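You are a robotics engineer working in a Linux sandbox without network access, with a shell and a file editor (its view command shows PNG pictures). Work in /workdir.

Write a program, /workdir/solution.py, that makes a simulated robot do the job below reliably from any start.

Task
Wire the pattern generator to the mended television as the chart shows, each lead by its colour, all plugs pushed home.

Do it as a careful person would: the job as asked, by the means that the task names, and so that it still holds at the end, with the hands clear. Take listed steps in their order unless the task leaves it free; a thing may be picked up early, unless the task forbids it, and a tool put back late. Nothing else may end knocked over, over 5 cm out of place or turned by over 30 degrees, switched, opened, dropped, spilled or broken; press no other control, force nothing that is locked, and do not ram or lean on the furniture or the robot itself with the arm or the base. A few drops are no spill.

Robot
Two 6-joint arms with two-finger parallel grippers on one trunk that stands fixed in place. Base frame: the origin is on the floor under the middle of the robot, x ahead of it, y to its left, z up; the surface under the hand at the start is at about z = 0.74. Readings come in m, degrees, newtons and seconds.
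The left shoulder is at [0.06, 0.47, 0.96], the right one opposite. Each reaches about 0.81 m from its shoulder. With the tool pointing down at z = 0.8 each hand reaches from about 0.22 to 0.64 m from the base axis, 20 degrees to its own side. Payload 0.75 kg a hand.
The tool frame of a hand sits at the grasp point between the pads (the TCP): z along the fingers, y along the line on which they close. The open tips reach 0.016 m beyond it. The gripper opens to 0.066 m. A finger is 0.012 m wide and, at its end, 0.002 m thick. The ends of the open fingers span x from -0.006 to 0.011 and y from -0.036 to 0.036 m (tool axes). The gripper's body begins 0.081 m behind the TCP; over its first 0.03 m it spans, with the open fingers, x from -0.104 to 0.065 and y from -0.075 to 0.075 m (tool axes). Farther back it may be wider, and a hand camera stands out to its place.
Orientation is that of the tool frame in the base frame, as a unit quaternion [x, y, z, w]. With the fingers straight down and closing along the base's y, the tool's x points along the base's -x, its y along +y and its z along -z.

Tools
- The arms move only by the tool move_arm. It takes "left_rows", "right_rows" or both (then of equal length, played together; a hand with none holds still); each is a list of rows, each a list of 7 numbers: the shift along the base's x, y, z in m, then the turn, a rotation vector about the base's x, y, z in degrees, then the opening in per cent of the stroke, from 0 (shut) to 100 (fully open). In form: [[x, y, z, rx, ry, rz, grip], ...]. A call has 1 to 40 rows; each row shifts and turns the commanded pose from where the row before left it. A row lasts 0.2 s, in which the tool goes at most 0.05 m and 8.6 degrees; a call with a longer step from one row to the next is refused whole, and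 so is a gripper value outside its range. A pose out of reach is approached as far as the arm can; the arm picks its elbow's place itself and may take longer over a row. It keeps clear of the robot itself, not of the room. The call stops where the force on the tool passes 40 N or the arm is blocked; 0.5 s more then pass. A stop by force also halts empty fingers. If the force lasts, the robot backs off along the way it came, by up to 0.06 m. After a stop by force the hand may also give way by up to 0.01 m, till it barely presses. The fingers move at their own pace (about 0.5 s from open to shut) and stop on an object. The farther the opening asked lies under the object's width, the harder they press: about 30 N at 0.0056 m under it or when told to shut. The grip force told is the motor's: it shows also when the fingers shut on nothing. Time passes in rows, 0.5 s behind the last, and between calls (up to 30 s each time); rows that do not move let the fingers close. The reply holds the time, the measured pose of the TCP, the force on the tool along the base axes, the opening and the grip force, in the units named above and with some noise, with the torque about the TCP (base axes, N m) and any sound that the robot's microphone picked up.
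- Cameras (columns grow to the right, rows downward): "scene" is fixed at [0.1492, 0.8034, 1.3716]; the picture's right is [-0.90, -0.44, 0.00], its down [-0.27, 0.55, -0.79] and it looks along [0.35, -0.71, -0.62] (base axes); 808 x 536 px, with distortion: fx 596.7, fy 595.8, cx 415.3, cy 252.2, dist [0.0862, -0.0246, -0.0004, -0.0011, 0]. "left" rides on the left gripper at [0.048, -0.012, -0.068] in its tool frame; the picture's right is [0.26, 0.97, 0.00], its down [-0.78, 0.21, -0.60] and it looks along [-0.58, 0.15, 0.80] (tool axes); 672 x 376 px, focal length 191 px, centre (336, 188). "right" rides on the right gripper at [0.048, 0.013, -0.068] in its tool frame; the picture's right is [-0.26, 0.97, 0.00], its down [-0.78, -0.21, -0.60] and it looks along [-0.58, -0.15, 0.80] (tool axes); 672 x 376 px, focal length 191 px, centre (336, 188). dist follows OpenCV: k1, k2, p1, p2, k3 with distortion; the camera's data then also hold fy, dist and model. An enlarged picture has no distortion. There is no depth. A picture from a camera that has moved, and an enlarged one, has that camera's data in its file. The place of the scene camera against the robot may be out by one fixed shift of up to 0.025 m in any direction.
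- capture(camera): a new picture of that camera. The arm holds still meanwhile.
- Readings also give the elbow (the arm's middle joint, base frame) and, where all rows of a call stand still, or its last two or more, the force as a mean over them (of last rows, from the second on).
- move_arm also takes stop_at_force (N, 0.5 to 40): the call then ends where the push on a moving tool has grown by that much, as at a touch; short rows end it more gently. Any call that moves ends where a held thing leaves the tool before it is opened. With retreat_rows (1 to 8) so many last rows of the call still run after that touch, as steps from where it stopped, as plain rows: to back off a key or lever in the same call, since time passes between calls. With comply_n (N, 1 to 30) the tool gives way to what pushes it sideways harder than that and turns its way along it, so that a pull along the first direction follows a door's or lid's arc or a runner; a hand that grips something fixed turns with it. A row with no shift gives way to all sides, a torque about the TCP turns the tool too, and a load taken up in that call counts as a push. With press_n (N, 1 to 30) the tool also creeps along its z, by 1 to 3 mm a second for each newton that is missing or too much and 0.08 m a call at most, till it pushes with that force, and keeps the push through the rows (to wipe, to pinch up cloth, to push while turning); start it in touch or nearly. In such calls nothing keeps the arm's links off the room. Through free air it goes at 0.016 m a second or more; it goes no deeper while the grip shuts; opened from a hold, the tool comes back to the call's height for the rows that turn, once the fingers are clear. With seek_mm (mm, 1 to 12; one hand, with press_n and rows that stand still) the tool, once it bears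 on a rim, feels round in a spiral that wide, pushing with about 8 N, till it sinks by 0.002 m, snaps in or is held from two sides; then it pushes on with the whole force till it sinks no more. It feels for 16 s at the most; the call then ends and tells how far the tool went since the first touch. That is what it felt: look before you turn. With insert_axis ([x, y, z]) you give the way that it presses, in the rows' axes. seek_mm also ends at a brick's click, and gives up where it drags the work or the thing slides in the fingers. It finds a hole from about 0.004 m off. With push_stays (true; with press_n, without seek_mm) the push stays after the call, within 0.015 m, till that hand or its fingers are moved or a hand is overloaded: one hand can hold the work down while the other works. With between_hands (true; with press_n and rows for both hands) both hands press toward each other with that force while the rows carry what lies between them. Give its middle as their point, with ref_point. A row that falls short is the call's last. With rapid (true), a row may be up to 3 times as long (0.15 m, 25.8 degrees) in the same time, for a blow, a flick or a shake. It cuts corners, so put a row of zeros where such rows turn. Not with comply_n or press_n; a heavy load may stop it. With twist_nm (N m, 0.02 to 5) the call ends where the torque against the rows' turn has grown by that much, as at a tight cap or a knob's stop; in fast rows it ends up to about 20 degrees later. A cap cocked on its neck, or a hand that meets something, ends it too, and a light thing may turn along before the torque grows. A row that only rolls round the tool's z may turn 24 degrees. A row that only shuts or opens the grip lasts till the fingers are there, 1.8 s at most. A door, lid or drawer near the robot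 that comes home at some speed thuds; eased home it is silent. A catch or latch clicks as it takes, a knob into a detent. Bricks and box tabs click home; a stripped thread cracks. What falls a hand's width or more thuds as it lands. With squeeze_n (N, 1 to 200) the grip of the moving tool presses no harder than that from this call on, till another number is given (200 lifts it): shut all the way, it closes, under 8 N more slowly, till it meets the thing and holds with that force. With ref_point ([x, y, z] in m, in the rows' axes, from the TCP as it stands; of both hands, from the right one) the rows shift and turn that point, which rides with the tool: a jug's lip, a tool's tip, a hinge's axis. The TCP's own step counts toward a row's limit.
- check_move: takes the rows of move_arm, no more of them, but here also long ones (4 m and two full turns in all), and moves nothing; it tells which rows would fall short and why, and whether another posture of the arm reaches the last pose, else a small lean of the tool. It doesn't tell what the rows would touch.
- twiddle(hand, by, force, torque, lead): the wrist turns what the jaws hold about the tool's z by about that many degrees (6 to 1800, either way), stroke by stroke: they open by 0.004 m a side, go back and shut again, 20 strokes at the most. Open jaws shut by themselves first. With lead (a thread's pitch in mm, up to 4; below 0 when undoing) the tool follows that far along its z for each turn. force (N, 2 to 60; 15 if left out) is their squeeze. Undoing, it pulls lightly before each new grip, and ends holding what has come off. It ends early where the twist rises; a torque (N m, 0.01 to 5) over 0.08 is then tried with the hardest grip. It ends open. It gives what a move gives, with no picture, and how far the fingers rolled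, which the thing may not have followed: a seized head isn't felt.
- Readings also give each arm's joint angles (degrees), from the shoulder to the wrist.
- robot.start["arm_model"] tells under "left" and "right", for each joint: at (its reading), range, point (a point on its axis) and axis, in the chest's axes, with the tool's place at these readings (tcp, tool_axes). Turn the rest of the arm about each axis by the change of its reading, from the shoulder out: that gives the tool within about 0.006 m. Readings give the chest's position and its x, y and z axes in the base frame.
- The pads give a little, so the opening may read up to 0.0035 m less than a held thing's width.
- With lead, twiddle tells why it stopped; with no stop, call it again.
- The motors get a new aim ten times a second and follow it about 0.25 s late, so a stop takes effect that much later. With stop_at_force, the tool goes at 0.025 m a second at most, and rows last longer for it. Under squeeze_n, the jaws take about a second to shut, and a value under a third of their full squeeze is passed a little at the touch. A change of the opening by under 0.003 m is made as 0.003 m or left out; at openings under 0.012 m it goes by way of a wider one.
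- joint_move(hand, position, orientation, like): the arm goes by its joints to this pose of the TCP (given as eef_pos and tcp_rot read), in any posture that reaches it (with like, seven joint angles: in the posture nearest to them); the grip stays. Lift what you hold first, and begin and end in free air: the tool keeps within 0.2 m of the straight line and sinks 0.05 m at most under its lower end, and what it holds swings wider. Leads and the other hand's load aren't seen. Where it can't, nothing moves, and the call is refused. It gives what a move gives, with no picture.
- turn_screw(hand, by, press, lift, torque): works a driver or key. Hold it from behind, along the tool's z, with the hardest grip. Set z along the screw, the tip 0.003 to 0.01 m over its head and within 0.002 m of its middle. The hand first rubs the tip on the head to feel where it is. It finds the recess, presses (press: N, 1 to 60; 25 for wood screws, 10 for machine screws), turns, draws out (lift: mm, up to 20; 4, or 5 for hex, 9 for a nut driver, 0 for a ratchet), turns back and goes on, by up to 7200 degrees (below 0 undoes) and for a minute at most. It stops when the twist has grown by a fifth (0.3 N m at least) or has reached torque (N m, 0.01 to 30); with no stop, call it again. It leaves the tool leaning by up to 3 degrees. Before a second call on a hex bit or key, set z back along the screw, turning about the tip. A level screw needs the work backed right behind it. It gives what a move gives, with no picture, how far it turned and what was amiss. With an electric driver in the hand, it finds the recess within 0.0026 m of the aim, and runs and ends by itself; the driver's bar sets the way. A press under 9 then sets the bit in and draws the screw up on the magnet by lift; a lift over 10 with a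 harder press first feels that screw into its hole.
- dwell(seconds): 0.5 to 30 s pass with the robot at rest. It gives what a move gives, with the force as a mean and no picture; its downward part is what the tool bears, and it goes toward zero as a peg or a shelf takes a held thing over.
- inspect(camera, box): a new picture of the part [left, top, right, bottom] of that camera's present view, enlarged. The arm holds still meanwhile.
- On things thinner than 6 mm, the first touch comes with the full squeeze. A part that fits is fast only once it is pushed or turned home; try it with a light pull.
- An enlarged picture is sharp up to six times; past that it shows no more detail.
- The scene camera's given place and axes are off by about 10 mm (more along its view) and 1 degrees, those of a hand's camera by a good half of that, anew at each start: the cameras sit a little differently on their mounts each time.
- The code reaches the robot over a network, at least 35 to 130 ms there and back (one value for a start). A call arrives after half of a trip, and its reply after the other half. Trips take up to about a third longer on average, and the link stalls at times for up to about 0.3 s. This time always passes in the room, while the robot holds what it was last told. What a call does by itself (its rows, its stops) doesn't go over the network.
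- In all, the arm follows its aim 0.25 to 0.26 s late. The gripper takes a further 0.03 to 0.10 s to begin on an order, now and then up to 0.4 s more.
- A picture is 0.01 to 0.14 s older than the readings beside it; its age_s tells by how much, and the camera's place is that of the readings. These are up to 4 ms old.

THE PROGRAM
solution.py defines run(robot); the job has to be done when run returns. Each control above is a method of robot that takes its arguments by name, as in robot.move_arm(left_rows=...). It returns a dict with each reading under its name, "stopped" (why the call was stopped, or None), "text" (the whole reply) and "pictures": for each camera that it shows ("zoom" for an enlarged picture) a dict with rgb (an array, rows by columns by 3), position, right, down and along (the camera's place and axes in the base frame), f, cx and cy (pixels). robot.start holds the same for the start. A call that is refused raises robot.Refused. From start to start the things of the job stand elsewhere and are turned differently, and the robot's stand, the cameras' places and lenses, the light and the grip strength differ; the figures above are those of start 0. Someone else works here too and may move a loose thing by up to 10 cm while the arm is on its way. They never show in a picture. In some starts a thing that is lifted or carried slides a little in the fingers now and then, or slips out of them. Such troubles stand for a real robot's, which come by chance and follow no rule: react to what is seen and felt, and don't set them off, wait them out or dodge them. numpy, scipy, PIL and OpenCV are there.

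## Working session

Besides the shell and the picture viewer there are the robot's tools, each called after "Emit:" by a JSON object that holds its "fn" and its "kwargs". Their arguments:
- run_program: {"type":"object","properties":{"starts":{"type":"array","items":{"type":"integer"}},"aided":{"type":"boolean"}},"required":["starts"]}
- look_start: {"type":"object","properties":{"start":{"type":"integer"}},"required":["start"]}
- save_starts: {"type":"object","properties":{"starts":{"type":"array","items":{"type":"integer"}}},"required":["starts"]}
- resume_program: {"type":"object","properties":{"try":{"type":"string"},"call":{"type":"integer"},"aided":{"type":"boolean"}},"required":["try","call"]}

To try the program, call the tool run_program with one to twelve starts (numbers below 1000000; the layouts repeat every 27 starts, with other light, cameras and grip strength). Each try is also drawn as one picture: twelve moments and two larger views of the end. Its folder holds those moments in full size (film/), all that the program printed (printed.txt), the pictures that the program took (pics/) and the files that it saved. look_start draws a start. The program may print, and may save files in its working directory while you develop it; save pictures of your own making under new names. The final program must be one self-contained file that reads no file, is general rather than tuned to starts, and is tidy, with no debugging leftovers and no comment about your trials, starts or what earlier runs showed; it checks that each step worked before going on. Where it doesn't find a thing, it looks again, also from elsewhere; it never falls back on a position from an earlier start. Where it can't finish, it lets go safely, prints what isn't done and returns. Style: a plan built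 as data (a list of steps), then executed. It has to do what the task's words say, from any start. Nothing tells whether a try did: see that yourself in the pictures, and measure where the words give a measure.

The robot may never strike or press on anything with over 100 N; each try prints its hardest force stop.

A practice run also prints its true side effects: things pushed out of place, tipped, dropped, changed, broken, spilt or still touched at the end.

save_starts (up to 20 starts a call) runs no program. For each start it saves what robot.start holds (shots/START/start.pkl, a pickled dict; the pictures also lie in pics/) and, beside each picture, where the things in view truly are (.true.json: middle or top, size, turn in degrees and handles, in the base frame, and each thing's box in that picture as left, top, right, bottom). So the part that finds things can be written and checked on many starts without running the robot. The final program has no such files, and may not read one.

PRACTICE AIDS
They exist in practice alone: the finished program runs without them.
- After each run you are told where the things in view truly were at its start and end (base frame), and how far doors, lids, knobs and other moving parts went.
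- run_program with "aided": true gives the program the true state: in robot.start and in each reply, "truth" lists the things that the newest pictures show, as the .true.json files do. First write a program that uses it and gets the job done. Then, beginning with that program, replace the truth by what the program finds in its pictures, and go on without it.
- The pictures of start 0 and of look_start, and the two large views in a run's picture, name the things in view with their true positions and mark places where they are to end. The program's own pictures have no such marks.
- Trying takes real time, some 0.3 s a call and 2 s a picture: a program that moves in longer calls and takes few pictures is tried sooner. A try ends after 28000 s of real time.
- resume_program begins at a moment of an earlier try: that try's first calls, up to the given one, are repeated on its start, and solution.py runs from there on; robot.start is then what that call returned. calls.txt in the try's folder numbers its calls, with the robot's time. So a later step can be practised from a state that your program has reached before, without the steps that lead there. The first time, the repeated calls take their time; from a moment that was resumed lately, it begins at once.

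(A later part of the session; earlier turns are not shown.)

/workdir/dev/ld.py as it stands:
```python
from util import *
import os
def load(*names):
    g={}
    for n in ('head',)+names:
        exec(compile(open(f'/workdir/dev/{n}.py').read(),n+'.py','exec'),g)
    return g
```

```bash
cd /workdir/dev && sed -n 285,590p v_job.py; cat v_run.py
```

```text
        return best

    def in_hand(self, hand, shape, guess, face=None):
        """Where the plug lies in the fingers, or None where it isn't there."""
        if hand.width < 0.002:
            return None
        view = hand.look(apply(hand.pose @ guess, [(0, 0, 0), (-shape.length, 0, 0)]), 0.009)
        spread = np.array([0.01, 0.002, 0.005, 0.3, 0.1])
        narrow = grid_of(np.arange(-4, 4.1, 2) / 1000, [-0.001, 0, 0.001], [-0.002, 0, 0.002],
                         np.radians([-5, 0, 5]), np.radians([-3, 0, 3]))
        wide = grid_of(np.arange(-16, 16.1, 2) / 1000, [0], [-0.004, 0, 0.004], np.radians(np.arange(-40, 41, 8)),
                       np.radians([-5, 0, 5]))
        best = None
        for tries in (narrow, wide):
            fit = shape.fit(view, inv(hand.mount) @ guess, spread, tries, face)
            best = fit if best is None or fit[1] > best[1] else best
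            if best[1] > 0.78:
                break
        dev_log("plugfit", "black" if shape is COAX else "red", *best)  #D
        return squared(hand.mount @ best[0]) if best[1] > 0.58 else None

    @staticmethod
    def hovers(hand, goal):
        way = gap(hand.pose, goal)
        return np.linalg.norm(way[:3]) < 0.03 and np.linalg.norm(way[3:]) < 0.7

    def get_over(self, plug, socket):
        """Bring a hand over the plug and see it from there. Gives the hand, hold and opening, or None."""
        plug.maps, plug.crossed = [], []
        for looks in range(5):
            choice = self.choose_hold(plug, socket)
            if choice is None:
                return None
            _, hand, hold, opening = choice
            goal = hold.over(plug.pose, HOVER)
            if looks and self.hovers(hand, goal):
                break
            self.use(hand).opening = 0.05
            self.go(hand, goal, margin=0.01)
            if looks < 4 and not self.look_again(hand, plug):
                self.forget(plug.colour)
                raise Trouble("its plug is no longer where it was seen")
        return hand, hold, opening

    def lower(self, hand, plug, hold, opening):
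        """Bring the open fingers down on both sides of the plug. Gives the way they came."""
        hand.opening = opening
        hand.slide(hold.over(plug.pose, HOVER - 0.015))
        hand.slide(hold.over(plug.pose, 0.026), 0.015)
        if plug.shape is not CORD:
            pose, quality = self.fit_lying(hand, hand.look(plug.centre[None], 0.04), plug.shape, plug.pose)
            if quality < 0.6 or np.linalg.norm(plug.shape.centre(pose) - plug.centre) > 0.012:
                raise Trouble("its plug has gone from under the hand")
            plug.pose = pose
        pose, down = plug.pose, -plug.pose[:3, :3] @ hold.up
        tips, spare = np.array([0, 0, TIP_Z]), opening / 2 - plug.shape.radius

        def off():
            return apply(hand.pose, tips) - apply(hold.over(pose, 0), tips)

        def sink(height, gain=0.4):
            if not hand.creep(hold.over(pose, height), tips, down, gain):
                raise Trouble("the hand met something on its way down")

        for height, gain in ((0.02, 1), (0.016, 0.6), (0.012, 0.5), (0.011, 0.5), (0.0105, 0.5)):
            sink(height, gain)
            if height < 0.015 and abs(off() @ hand.pose[:3, 1]) < 0.35 * spare:
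                break
        lowest = -0.002 if hold.raised == 0 and plug.centre[2] < TABLE + plug.shape.radius + 0.002 else 0.0
        sink(0.006)
        hand.strain = np.zeros(6)
        for _ in range(8):
            height = -off() @ down
            if height < lowest + 0.0006 or hand.force[2] > 7.5 or hand.held_back(tips, down) > 0.004:
                break
            sink(max(lowest, height - (0.003 if height > 0.004 else 0.0015)))
        dev_log("down", -off() @ down, gap(hold.over(pose, 0), hand.pose), hand.force)  #D
        if -off() @ down > max(hold.bite, 0.0015) + 0.002:
            plug.blocked.append(hold.back)
            raise Trouble("the fingers don't get down beside its plug")
        if hand.force[2] > 11:
            hand.relax()
        return down

    def slip_out(self, hand, plug, hold):
        """Draw a held plug lengthwise from under a lead that lies over it."""
        if len(plug.crossed):
            ahead = np.mean(plug.crossed) < hold.back
            way = -max(plug.crossed) - 0.02 if ahead else plug.shape.length + 0.015 - min(plug.crossed)
            goal = moved_by(hand.pose, way * plug.pose[:3, 0])
            if self.clearance(hand, [goal], 0.012, self.boxes()) > 0.004:
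                before = hand.pose
                hand.drag(goal)
                plug.pose = moved_by(plug.pose, gap(before, hand.pose)[:3] * [1, 1, 0])

    def take(self, hand, plug, hold, opening):
        """Take the plug and lift it. Gives its pose in the fingers."""
        try:
            down = self.lower(hand, plug, hold, opening)
            hand.grip(0)
            width = hand.width  #D
            hand.slide(moved_by(hand.pose, -0.012 * down), 0.006)
            self.slip_out(hand, plug, hold)
            hand.slide(moved_by(hand.pose, -0.035 * down), 0.012)
            held = self.in_hand(hand, plug.shape, inv(hold.frame))
            dev_log("taken", width, hand.width, held)  #D
            if held is None:
                hand.slide(hold.over(plug.pose, 0.004), 0.01)
                plug.blocked.append(hold.back)
                raise Trouble("its plug didn't come with the fingers")
            return held
        except Trouble:
            hand.grip(opening)
            hand.slide(hold.over(plug.pose, HOVER), 0.015)
            raise

    def strain_on(self, colour, points):
        """By how much a lead that is plugged in at its other end would be drawn taut at these points."""
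        return sum(np.maximum(0, np.linalg.norm(points[..., :2] - socket.pose[:2, 3], axis=-1) - 0.48)
                   for socket in self.sockets if socket.colour == colour and socket.filled)

    def spots(self, plug):
        """Places (x, y, heading) for a plug's middle, and their costs.

        These are for the way there, other leads, the strain, and places where it has been laid in vain.
        """
        shape, heading = plug.shape, heading_of(plug.pose)
        body = grid_of(shape.middle - np.arange(0, shape.length, 0.004), np.arange(-0.024, 0.0241, 0.003))
        weight = np.where(np.abs(body[:, 0]) < 0.014, 1, 0.3) * ramp(-np.abs(body[:, 1]), -0.028, -0.014)
        places = grid_of(np.arange(0.275, 0.52, 0.006), plug.centre[1] + np.arange(-0.3, 0.301, 0.01))
        fixed = (np.linalg.norm((places - plug.centre[:2]) * [1, 0.8], axis=1)
                 + 3 * self.strain_on(plug.colour, places)
                 + 0.04 * sum(np.linalg.norm(places - place, axis=1) < 0.04 for place in plug.laid))
        spots, costs = [], []
        for spin in (0, 35, -35, 70, -70, 110, -110, 150, -150):
            points = places[:, None] + body @ rot("z", heading + spin)[:2, :2].T
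            mess, seen = np.max([[table.at(layer, points) for layer in (clutter, table.seen)]
                                 for table, clutter in plug.maps], 0)
            mess *= weight
            spots.append(np.c_[places, np.full(len(places), heading + spin)])
            costs.append(fixed + 0.0022 * abs(spin) + 0.13 * mess.max(1) + 0.4 * mess.mean(1)
                         + 0.11 * (1 - seen.mean(1)))
        return np.vstack(spots), np.concatenate(costs)

    def free_spot(self, plug, socket, hand, hold):
        """A place for a held plug, near its own and clear of the other leads, where it can be taken firmly."""
        shape = plug.shape
        table = self.table_map(hand, hand.look(), plug.centre, (0.2, 0.2))
        plug.maps.append((table, table.clutter(plug.colour, plug.pose)))
        crowded = self.boxes() + [other.box() for other in self.sockets if other is not socket]
        firm = [Hold(shape, tilt, 0, shape.middle + 0.002) for tilt in (30, 25, 21)]
        takers = [(taker, later) for later in firm for taker in self.hands.values()
                  if self.seating(taker, socket, squared(inv(later.frame))) is not None][:2]
        spots, costs = self.spots(plug)
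        dev_log("spots", [(t.image, t.seen, c, t.corner) for t, c in plug.maps])  #D
        while takers and costs.min() < 0.9:
            x, y, heading = spots[costs.argmin()]
            pose = frame(rot("z", heading), (x, y, TABLE + shape.radius)) @ frame(origin=(shape.middle, 0, 0))
            if (any(self.clearance(taker, [later.over(pose, h) for h in (0, 0.04, HOVER)], 0.024, crowded) > 0.018
                    for taker, later in takers)
                    and self.clearance(hand, [hold.over(pose, h) for h in (0, 0.025, 0.05)], 0.024,
                                       self.boxes()) > 0.006):
                dev_log("say", "spot", plug.centre, round(heading_of(plug.pose)), spots[costs.argmin()], costs.min())  #D
                return pose
            costs[np.linalg.norm(spots - (x, y, heading), axis=1) < 0.015 + 0.03 * costs.min()] = np.inf
        level = shape.lying(plug.pose)
        return moved_by(level, UP * (TABLE + shape.radius - level[2, 3]))

    def lay_down(self, hand, plug, hold, held, spot):
        """Carry the held plug to the spot, set it on the table and let go."""
        shape = plug.shape
        goal = hold.over(spot, 0)
        balls = shape.balls(goal @ held)
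        goal = moved_by(goal, UP * max(0, TABLE - (balls[:, 2] - balls[:, 3]).min() - 0.001))
        up = spot[:3, :3] @ hold.up
        self.go(hand, moved_by(goal, 0.045 * up), shape.balls(held), margin=0.008)
        for height in (0.02, 0.007, 0.002):
            hand.slide(moved_by(goal, height * up), 0.008)
        hand.grip(2 * shape.radius + 0.008)
        plug.pose, plug.blocked = shape.lying(hand.pose @ held), []
        plug.pose[2, 3] = TABLE + shape.radius
        plug.laid.append(plug.centre[:2])
        hand.slide(moved_by(hand.pose, 0.055 * up), 0.012)

    def cord_hold(self, hand, plug, socket):
        """See where a plug's cord runs. Gives a free place on it with a hand, hold and opening, or None."""
        table = self.table_map(hand, hand.look(), plug.centre, (0.22, 0.22))
        root = plug.shape.lying(plug.pose) @ frame(origin=(-plug.shape.length, 0, 0))
        poses, others = table.cord(plug.colour, root, 32)
        dev_log("cord", table.image, others, [table.pixels(pose[:3, 3]) for pose in poses])  #D
        choices = []
        for rank, pose in enumerate(poses[2:]):
            cord = Plug(plug.colour, pose, CORD, [(table, others)])
            choice = table.shows_cord(plug.colour, pose) and self.choose_hold(cord, socket)
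            if choice:
                choices.append((choice[0] + 0.25 * rank, cord, *choice[1:]))
        return min(choices, key=lambda choice: choice[0])[1:] if choices else None

    def get_over_cord(self, plug, socket):
        """Bring a hand over a free stretch of the plug's cord. Gives that, the hand, hold and opening."""
        posts = [(hand, reaching(plug.centre + (back, aside, 0.12), hand.sign * heading, 25))
                 for back, aside in ((-0.05, 0), (-0.09, 0.05), (-0.09, -0.05), (-0.13, 0))
                 for heading in (0, 60) for hand in self.hands.values()]
        posts = [(hand, post) for hand, post in posts if self.clearance(hand, [post], STROKE, self.boxes()) > 0.01]
        for hand, post in posts[::max(1, len(posts) // 5)]:
            self.use(hand).opening = STROKE
            self.go(hand, post, margin=0.01)
            choice = self.cord_hold(hand, plug, socket)
            if choice:
                cord, hand, hold, _ = choice
                self.use(hand).opening = 0.05
                self.go(hand, hold.over(cord.pose, HOVER), margin=0.01)
                table = self.table_map(hand, hand.look(), cord.centre, (0.1, 0.1))
                cord.pose = table.cord(plug.colour, cord.pose @ frame(origin=(0.015, 0, 0)), 3)[0][-1]
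                dev_log("cord", table.image, table.seen * 0, [table.pixels(cord.centre)])  #D
                if table.shows_cord(plug.colour, cord.pose):
                    return choice
        raise Trouble("neither its plug nor its cord can be got at")

    def tow(self, plug, socket):
        """Draw a plug that the fingers can't get at into the open, by its cord."""
        self.forget(plug.colour)
        cord, hand, hold, opening = self.get_over_cord(plug, socket)
        mouths = np.array([other.pose[:2, 3] for other in self.sockets])
        ends = [cord.pose @ frame(rot("z", spin)) @ frame(rot("z", -spin), (-way, 0, 0))
                for spin in range(-80, 81, 20) for way in (0.06, 0.085, 0.11)]
        ends = [end for end in ends if end[0, 3] > 0.25 and self.clearance(
            hand, [hold.over(end, height) for height in (0.01, HOVER)], 0.02, self.boxes()) > 0.006]
        if not ends:
            raise Trouble("there is no room to draw its plug into the open")
        end = max(ends, key=lambda end: np.linalg.norm(mouths - end[:2, 3], axis=1).min()
                  + 0.3 * np.linalg.norm(end[:3, 3] - plug.centre) - 3 * self.strain_on(plug.colour, end[:3, 3]))
        try:
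            self.lower(hand, cord, hold, opening)
            hand.grip(0)
            dev_log("say", "cord", hand.width, cord.centre, end[:3, 3])  #D
            if not 0.0008 < hand.width < 0.0055:
                raise Trouble("the fingers haven't got its cord alone")
            hand.slide(hold.over(cord.pose, 0.014), 0.01)
            hand.drag(hold.over(end, 0.012))
        finally:
            hand.grip(opening)
            hand.slide(moved_by(hand.pose, 0.05 * UP), 0.012)


# ---------------------------------------------------------------- plugging in

def tip_at(socket, hand, held):
    """The held plug's tip in the socket's axes."""
    return apply(inv(socket.pose) @ hand.pose, held[:3, 3])


def snapped(hand):
    return "snap" in hand.heard or "click" in hand.heard


class Job(Handler):
    """Plugs the leads in and makes sure of them."""

    def see_device(self, hand, device, spread):
        """Set the device's place to what this hand sees now. Gives the panel in the camera's axes."""
        sighted = self.sight(hand, device, spread)
        if sighted:
            device.pose = hand.camera() @ sighted[1]
            if spread != "close":
                device.pose = levelled(device.pose)
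        return sighted and sighted[1]

    def face(self, hand, socket, extra=(), aside=0.0):
        """Bring the hand before the socket and see the panel. Gives it in the camera's axes."""
        device = socket.device
        for _ in range(3):
            before = device.pose = levelled(device.pose)
            post = self.post(hand, socket, aside)
            post = self.post(hand, socket) if post is None else post
            if post is None:
                raise Trouble(f"the {hand.side} hand can't get before the socket")
            self.go(hand, post, extra, margin=0.01)
            panel = self.see_device(hand, device, "near")
            panel = self.see_device(hand, device, "far") if panel is None else panel
            if panel is None:
                self.find(hand, device)
            elif np.linalg.norm(gap(before, device.pose)[:3]) < 0.025:
                return panel
        raise Trouble(f"the {device.name}'s panel isn't to be made out")

    def measure(self, hand, socket, held, strict=True):
        """Look at the panel and the held plug. Gives the plug's pose in the fingers."""
        edge_on = (inv(socket.pose) @ hand.camera())[0, 3] > -0.008
        if (edge_on or self.see_device(hand, socket.device, "close") is None) and strict:
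            raise Trouble("the socket isn't to be made out")
        held = self.in_hand(hand, SHAPES[socket.colour], held, inv(hand.camera()) @ socket.device.pose)
        if held is None:
            raise Trouble("its plug has slipped in the fingers")
        dev_log("measure", inv(socket.pose) @ hand.pose @ held, held)  #D
        return held

    def enter(self, hand, socket, held, spin):
        """Lead the held plug's pin into the socket. Gives its pose in the fingers; sets the depth."""
        shape = SHAPES[socket.colour]

        def goal(depth, up=0.0):
            return socket.pose @ frame(rot("x", spin), (depth, 0, up)) @ inv(held)

        def depth():
            return tip_at(socket, hand, held)[0]
# ---------------------------------------------------------------- the plan

Step = namedtuple("Step", "aim action subject")
MOST_SETBACKS = 5


def preparation(job):
    """The steps that come before any plug is touched."""
    hands, devices = job.hands.values(), job.devices.values()
    return ([Step(f"calibrate the {hand.side} camera", job.learn_mount, hand) for hand in hands]
            + [Step(f"find the {device.name}", job.locate, device) for device in devices]
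            + [Step(f"calibrate the {hand.side} arm", job.learn_arm, hand) for hand in hands]
            + [Step("look for the plugs", job.survey, tuple(SHAPES))])


def wiring(job):
    """The steps that are still to do, as things stand."""
    sockets = [socket for socket in job.sockets if socket.setbacks < MOST_SETBACKS]
    steps = [Step(f"make room for {socket}", job.put_aside, socket) if aside
             else Step(f"connect {socket}", job.connect, socket)
             for socket, aside in job.order([socket for socket in sockets if not socket.home])]
    sockets.sort(key=lambda socket: socket.device.name)
    return steps + [Step(f"confirm {socket}", job.verify, socket) for socket in sockets]


def leaving(job):
    """The steps that leave the hands open and clear of the work."""
    return [Step(f"withdraw the {hand.side} hand", job.withdraw, hand) for hand in job.hands.values()]


def execute(robot, steps, tries=1):
    """Do the steps in their order. Gives the first that doesn't work out, or None."""
    for step in steps:
        for _ in range(tries):
            try:
                step.action(step.subject)
                break
            except (Trouble, robot.Refused, ValueError, cv2.error) as trouble:
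                dev_log("trouble", str(trouble))  #D
                print(f"Could not {step.aim}: {trouble}.")
        else:
            return step
    return None


def run(robot):
    job = Job(robot)
    if execute(robot, preparation(job), tries=3) is None:
        print("found", len(job.loose))  #D
        while failed := execute(robot, wiring(job)):
            failed.subject.setbacks += 1
    for step in leaving(job):
        execute(robot, [step], tries=2)
    undone = [str(socket) for socket in job.sockets if not socket.home]
    print("Not done: " + "; ".join(undone) + "." if undone else "All eight plugs are home, as the chart shows.")
```

```bash
cd /workdir/dev && cat shw.py; cat tr.py; python tr.py 45 58 | head -60; ls /workdir; ls /workdir/runs 2>/dev/null | tail
```

```text
from util import *
import sys
def overlay_all(run,st,a,b,cols=3,out='/tmp/o.png',scale=.75):
    from ld import load
    g=load('v_core','v_panel','v_hand','v_arm','v_bench','v_plug')
    L=dlog(run,st); ims=[]; cur=None
    for k,v in L:
        if k=='call':
            n,name,kw,r=v
            cur=None
            if r['pictures'] and name in('inspect','capture') and a<=n<=b:
                p=list(r['pictures'].values())[0]; cur=[gam(p['rgb'],.7).copy(),g['View'](p)]; ims.append(cur[0])
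                cv2.putText(cur[0],str(n),(4,20),0,.7,(255,0,255),2)
        elif k=='note' and cur and v[0]=='plugfit':
            P,_=g['SHAPES'][v[1]].outline(v[2])
            for u in cur[1].project(P): cv2.circle(cur[0],(int(u[0]*4),int(u[1]*4)),5,(0,255,0),-1,cv2.LINE_AA,2)
            cv2.putText(cur[0],'%.2f'%v[3],(64,20),0,.7,(255,0,255),2)
    ims=[cv2.resize(i,None,fx=scale,fy=scale,interpolation=cv2.INTER_AREA) for i in ims]
    save(out,grid(ims,cols)); print(len(ims))
if __name__=='__main__': overlay_all(*map(int,sys.argv[1:5]))
from ld import *
import sys
g=load('v_core'); globals().update(g)
def f(v,k=1e3,d=1): return '['+' '.join('%.*f'%(d,x*k) for x in v)+']'
def hs(H):
    if H is None: return 'None'
    a,t=H[:3,0],H[:3,3]; back=t[0]/a[0]; c=t-back*a
    return 'back%.1f bite%.1f y%.1f tilt%.1f yaw%.1f'%(back*1e3,16-c[2]*1e3,c[1]*1e3,np.degrees(np.arcsin(a[2])),np.degrees(a[1]))
def trace(run,st,a=0,b=10**9,skip=()):
    n=0
    for k,v in log(run,st):
        if k=='call':
            n=v[0]
            if a<=n<=b and (v[3]['stopped'] or v[3].get('heard')): print(n,'STOP',str(v[3]['stopped'])[:95],v[3].get('heard'))
        elif k=='note' and a<=n<=b and v[0] not in skip:
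            t=v[0]
            if t=='measure': print(n,t,f(v[1][:3,3]),f(rotvec(v[1][:3,:3]),57.3),hs(v[2]))
            elif t=='advance': print(n,' adv %.1f'%(v[1]*1e3),f(v[2]),f(v[3],1,0))
            elif t=='push': print(n,t,v[1],f(v[2]),v[3:])
            elif t=='down': print(n,t,'%.1f'%(v[1]*1e3),f(v[2][:3]),f(v[2][3:],57.3),f(v[3],1,0))
            elif t=='taken': print(n,t,v[1],v[2],hs(v[3]))
            elif t=='hold': print(n,'HOLD',v[1],v[2],'tilt%.0f roll%.0f back%.0f raised%.1f bite%.1f open%.0f'%(np.degrees(np.arcsin(v[3]['frame'][0,2])),v[3]['roll'],v[3]['back']*1e3,v[3]['raised']*1e3,v[3]['bite']*1e3,v[4]*1e3),v[5])
            elif t=='survey': print(n,t,v[1],'%.2f'%v[2],f(v[3],1e3,0),v[4])
            elif t=='plugfit': print(n,' fit %.2f'%v[3])
            elif t=='match': print(n,' match',v[2],'%.2f'%v[3],f(v[4],1,2))
            elif t in('trouble','say'): print(n,'!!',*v[1:])
if __name__=='__main__':
    a=sys.argv[1:]; trace(*[int(x) for x in a if x.isdigit()],skip=[x for x in a if not x.isdigit()])
2  match near 0.70 [0.98 0.98]
3  fit 0.92
3 !! check 0.92 [5.7 0.  0. ] -0.6 False
5  match close 0.00 [0.98 0.98 0.98]
11 push 2 [6.1 -0.1 -0.5] ('', 0.0108)
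12 push 4 [6.0 -0.2 -1.0] ('', 0.0108)
13 push 6 [6.0 -0.2 -0.9] ('', 0.0108)
14 push 8 [5.7 -0.2 -0.7] ('', 0.0108)
15 push 10 [-9.3 14.5 -2.6] ('', 0.0108)
17  fit 0.98
20 !! spot [ 0.3596 -0.1597  0.7459] 5 [ 0.401  -0.2697  4.5225] 0.12386199650931949
29  fit 0.91
29 HOLD the white lead in LEFT of the television right tilt30 roll0 back34 raised0.0 bite4.4 open22 False
32  fit 0.94
41 down -0.4 [0.1 0.2 -0.4] [0.2 0.0 0.3] [-5 -4 10]
45  fit 0.93
45 taken 0.0105 0.0103 back34.3 bite5.4 y0.0 tilt36.4 yaw0.6
47  match near 0.78 [1.00 1.00]
50  match close 0.00 [0.99 1.00 0.99]
51  fit 0.89
51 measure [-26.3 0.3 3.6] [-0.1 -2.0 0.5] back34.2 bite5.1 y-0.0 tilt34.8 yaw0.3
52  adv 8.3 [-18.5 -0.9 0.2] [-5 -4 2]
53  adv 4.0 [-14.1 -1.5 0.2] [-4 -5 2]
54  adv 4.0 [-10.1 -0.1 -0.2] [-5 -5 3]
55  adv 3.1 [-6.4 -0.7 -0.0] [-5 -5 3]
56  match close 0.00 [1.00 1.00 1.00]
57  fit 0.94
57 measure [-6.3 -0.7 0.1] [0.2 -0.7 -0.0] back34.2 bite5.2 y0.0 tilt34.7 yaw0.3
58  adv 2.8 [-3.8 1.1 -0.3] [-5 -5 2]
59  adv 2.8 [-0.8 -0.2 -0.2] [-5 -4 2]
60  adv 2.8 [2.0 0.0 0.2] [-5 -6 3]
61  adv 2.0 [2.8 -0.4 -0.1] [-6 -6 4]
62 push 3 [3.3 -0.2 -0.2] ('', array([-9., -7.,  4.]), array([ 0.1,  0. , -0.4]))
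63 push 6 [4.6 -0.1 -0.2] ('', array([-10.,  -4.,   3.]), array([-0. ,  0.3,  0. ]))
64 push 9 [6.1 -0.1 -0.2] ('', array([-11.,  -4.,   2.]), array([-0.5,  0.4,  0.8]))
65 push 12 [8.3 -0.1 -0.2] ('', array([-13.,  -2.,   1.]), array([-0.4,  0.1,  0.9]))
67  match close 0.00 [0.98 0.98 0.98]
68  fit 0.93
68 measure [8.1 -0.0 -0.3] [-0.4 0.6 0.8] back34.2 bite5.1 y0.0 tilt34.9 yaw0.2
72  match near 0.70 [0.98 0.98]
73  fit 0.94
73 !! check 0.94 [ 8.1 -0.2  0. ] -0.1 False
75  match close 0.00 [0.98 0.98 0.98]
80 !! regrip 0.0057 [ 8.6 -0.7 -0.8]
81 push 5 [8.7 -1.2 -1.1] ('', array([-3.,  1., -2.]), 0, 0.0054)
82 push 9 [8.9 -1.1 -0.8] ('', array([-7.,  3., -1.]), 0, 0.0054)
83 push 13 [9.6 -0.8 -0.2] ('', array([-12.,   0.,  -3.]), 0, 0.0054)
84 push 13 [9.7 -0.5 -0.4] ('', array([-11.,   2.,  -2.]), 0, 0.0054)
85 push 15 [10.3 -1.1 -0.8] ('', array([-12.,   2.,  -2.]), 0, 0.0054)
86 push 15 [10.5 -1.2 -0.7] ('', array([-12.,  -1.,  -3.]), 0, 0.0054)
87 push 17 [11.0 -0.9 -1.2] ('', array([-13.,   3.,  -2.]), 0, 0.0054)
88 push 17 [11.7 -1.1 -0.3] ('', array([-11.,   6.,  -3.]), 0, 0.0054)
89 push 17 [11.9 -0.6 0.0] ('', array([-14.,   3.,  -2.]), 0, 0.0054)
90 push 19 [12.5 -0.9 -0.8] ('', array([-16.,   2.,  -1.]), 0, 0.0057)
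91 push 19 [13.0 -0.8 -0.7] ('', array([-14.,   3.,  -3.]), 0, 0.0057)
92 STOP None snap
92 push 19 [13.7 -1.0 -0.9] ('snap', array([-16.,   1.,  -2.]), 0, 0.0057)
97  match near 0.72 [0.96 0.96]
98  fit 0.95
98 !! check 0.95 [12.7 -0.3  0. ] -0.0 True
dev
pics
runs
shots
solution.py
start0
tab.py
042_start67
042_start68
042_start70
042_start72
042_start74
042_start81
042_start98
043_start73
044_start73
045_start58
```

```bash
cd /workdir/dev && python final.py /workdir/solution.py && cp /workdir/solution.py final_046.py && diff final_042.py final_046.py; head -60 /workdir/solution.py; grep -n "dev_log\|#D\|open(\|pickle\|truth" /workdir/solution.py; python -m py_compile /workdir/solution.py && echo ok
```

```text
2328 lines
2075,2077c2075,2079
<     def press_home(self, socket):
<         """Take the plug that sticks in the socket behind its shoulder, and push till it snaps home."""
<         hand, shape, axis = self.viewer(socket), SHAPES[socket.colour], socket.pose[:3, 0]
---
>     def straddle(self, hand, socket, back, bite):
>         """Bring the open fingers down on both sides of the plug that sticks in the socket, so far from its tip.
> 
>         Gives the plug's pose in the fingers.
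>         """
2079c2081
<             held = inv(reaching((0.0005 - shape.length, 0, 0), 0, tilt) @ frame(origin=(0, 0, 0.0065 - TIP_Z)))
---
>             held = inv(reaching((-back, 0, 0), 0, tilt) @ frame(origin=(0, 0, bite - TIP_Z)))
2084,2085c2086
<             raise Trouble("the hand has no room to push its plug home")
<         point = apply(held, (-shape.length, 0, 0))
---
>             raise Trouble("the hand has no room to get at its plug in the socket")
2087c2088
<         def goal(up=0.0):
---
>         def goal(up):
2091c2092
<         hand.slide(moved_by(goal(0.026), -0.004 * axis), 0.015)
---
>         hand.slide(moved_by(goal(0.026), -0.004 * socket.pose[:3, 0]), 0.015)
2094,2095c2095,2102
<             hand.creep(goal(up), point, -socket.pose[:3, 2], gain)
<         force, lacking = 0, shape.pin - socket.depth
---
>             hand.creep(goal(up), apply(held, (-back, 0, 0)), -socket.pose[:3, 2], gain)
>         return held
> 
>     def press_home(self, socket):
>         """Take the plug that sticks in the socket behind its shoulder, and push till it snaps home."""
>         hand, shape = self.viewer(socket), SHAPES[socket.colour]
>         held = self.straddle(hand, socket, shape.length - 0.0005, 0.0065)
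>         point, force, lacking = apply(held, (-shape.length, 0, 0)), 0, shape.pin - socket.depth
2108a2116,2138
>     def take_out(self, socket):
>         """Draw a plug that doesn't go home out of its socket, and lay it down for a fresh start."""
>         hand, shape = self.viewer(socket), SHAPES[socket.colour]
>         hold = Hold(shape, 30, 0, shape.middle + 0.002)
>         held = self.straddle(hand, socket, hold.back, hold.bite)
> 
>         def is_out():
>             return tip_at(socket, hand, held)[0] < -0.003
> 
>         if hand.grip(0):
>             for _ in hand.push(hand.pose, held[:3, 3], -socket.pose[:3, 0], (2, 4, 6, 8, 10, 12)):
>                 if is_out():
>                     break
>             hand.relax()
>         held = self.in_hand(hand, shape, held) if is_out() else None
>         if held is None:
>             self.let_go(hand)
>             return self.check(socket)
>         socket.depth = None
>         plug = Plug(socket.colour, socket.pose @ frame(origin=(-0.09, 0, shape.radius - SOCKET_HEIGHT / 1000)))
>         self.loose.append(plug)
>         self.put_back(hand, socket, plug, hold, held)
> 
2170c2200
<         """Bring the socket's plug into it and home."""
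---
>         """Bring the socket's plug into it and home. One that gets no farther for all pushing is taken out again."""
2178,2181c2208,2214
<         for _ in range(3):
<             if socket.filled and not socket.home:
<                 self.press_home(socket)
<                 self.check(socket)
---
>         depths = []
>         while socket.filled and not socket.home and len(depths) < 3:
>             depths.append(socket.depth)
>             self.press_home(socket)
>             self.check(socket)
>         if not socket.filled:
>             raise Trouble("its plug has come out again")
2183c2216,2218
<             raise Trouble("its plug doesn't go home" if socket.filled else "its plug has come out again")
---
>             if socket.depth < depths[1] + 0.002:
>                 self.take_out(socket)
>             raise Trouble("its plug doesn't go home")
"""Wire the pattern generator to the television as the chart shows, each lead by its colour.

The hand cameras and the arms are first calibrated against the fingers and the two devices' panels.
Then each plug is found on the table, taken, led into its socket by sight and touch, pushed home and
looked at again. The plan is a list of steps, made anew from what is known whenever a step fails.

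Unless said otherwise, lengths are in metres and a pose is a 4 x 4 matrix in the base frame.
"""
from collections import namedtuple

import cv2
import numpy as np
from scipy.optimize import least_squares
from scipy.spatial.transform import Rotation


# ---------------------------------------------------------------- geometry

def rot(axis, degrees):
    return Rotation.from_euler(axis, degrees, degrees=True).as_matrix()


def turn(vector):
    return cv2.Rodrigues(np.array(vector, float))[0]


def rotvec(matrix):
    return Rotation.from_matrix(matrix).as_rotvec()


def unit(v):
    return v / np.maximum(np.linalg.norm(v, axis=-1, keepdims=True), 1e-12)


def frame(axes=None, origin=(0, 0, 0)):
    T = np.eye(4)
    T[:3, :3] = np.eye(3) if axes is None else axes
    T[:3, 3] = origin
    return T


def inv(T):
    return frame(T[:3, :3].T, -T[:3, :3].T @ T[:3, 3])


def apply(T, points):
    return np.asarray(points, float) @ T[:3, :3].T + T[:3, 3]


def nudge(T, change):
    """T shifted (m) and turned (rad) in its own axes."""
    return T @ frame(turn(change[3:]), change[:3])


def gap(a, b):
    """The shift and the turn, in the outer axes, that lead from pose a to pose b."""
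    return np.concatenate([b[:3, 3] - a[:3, 3], rotvec(b[:3, :3] @ a[:3, :3].T)])


def moved_by(T, way):
ok
```

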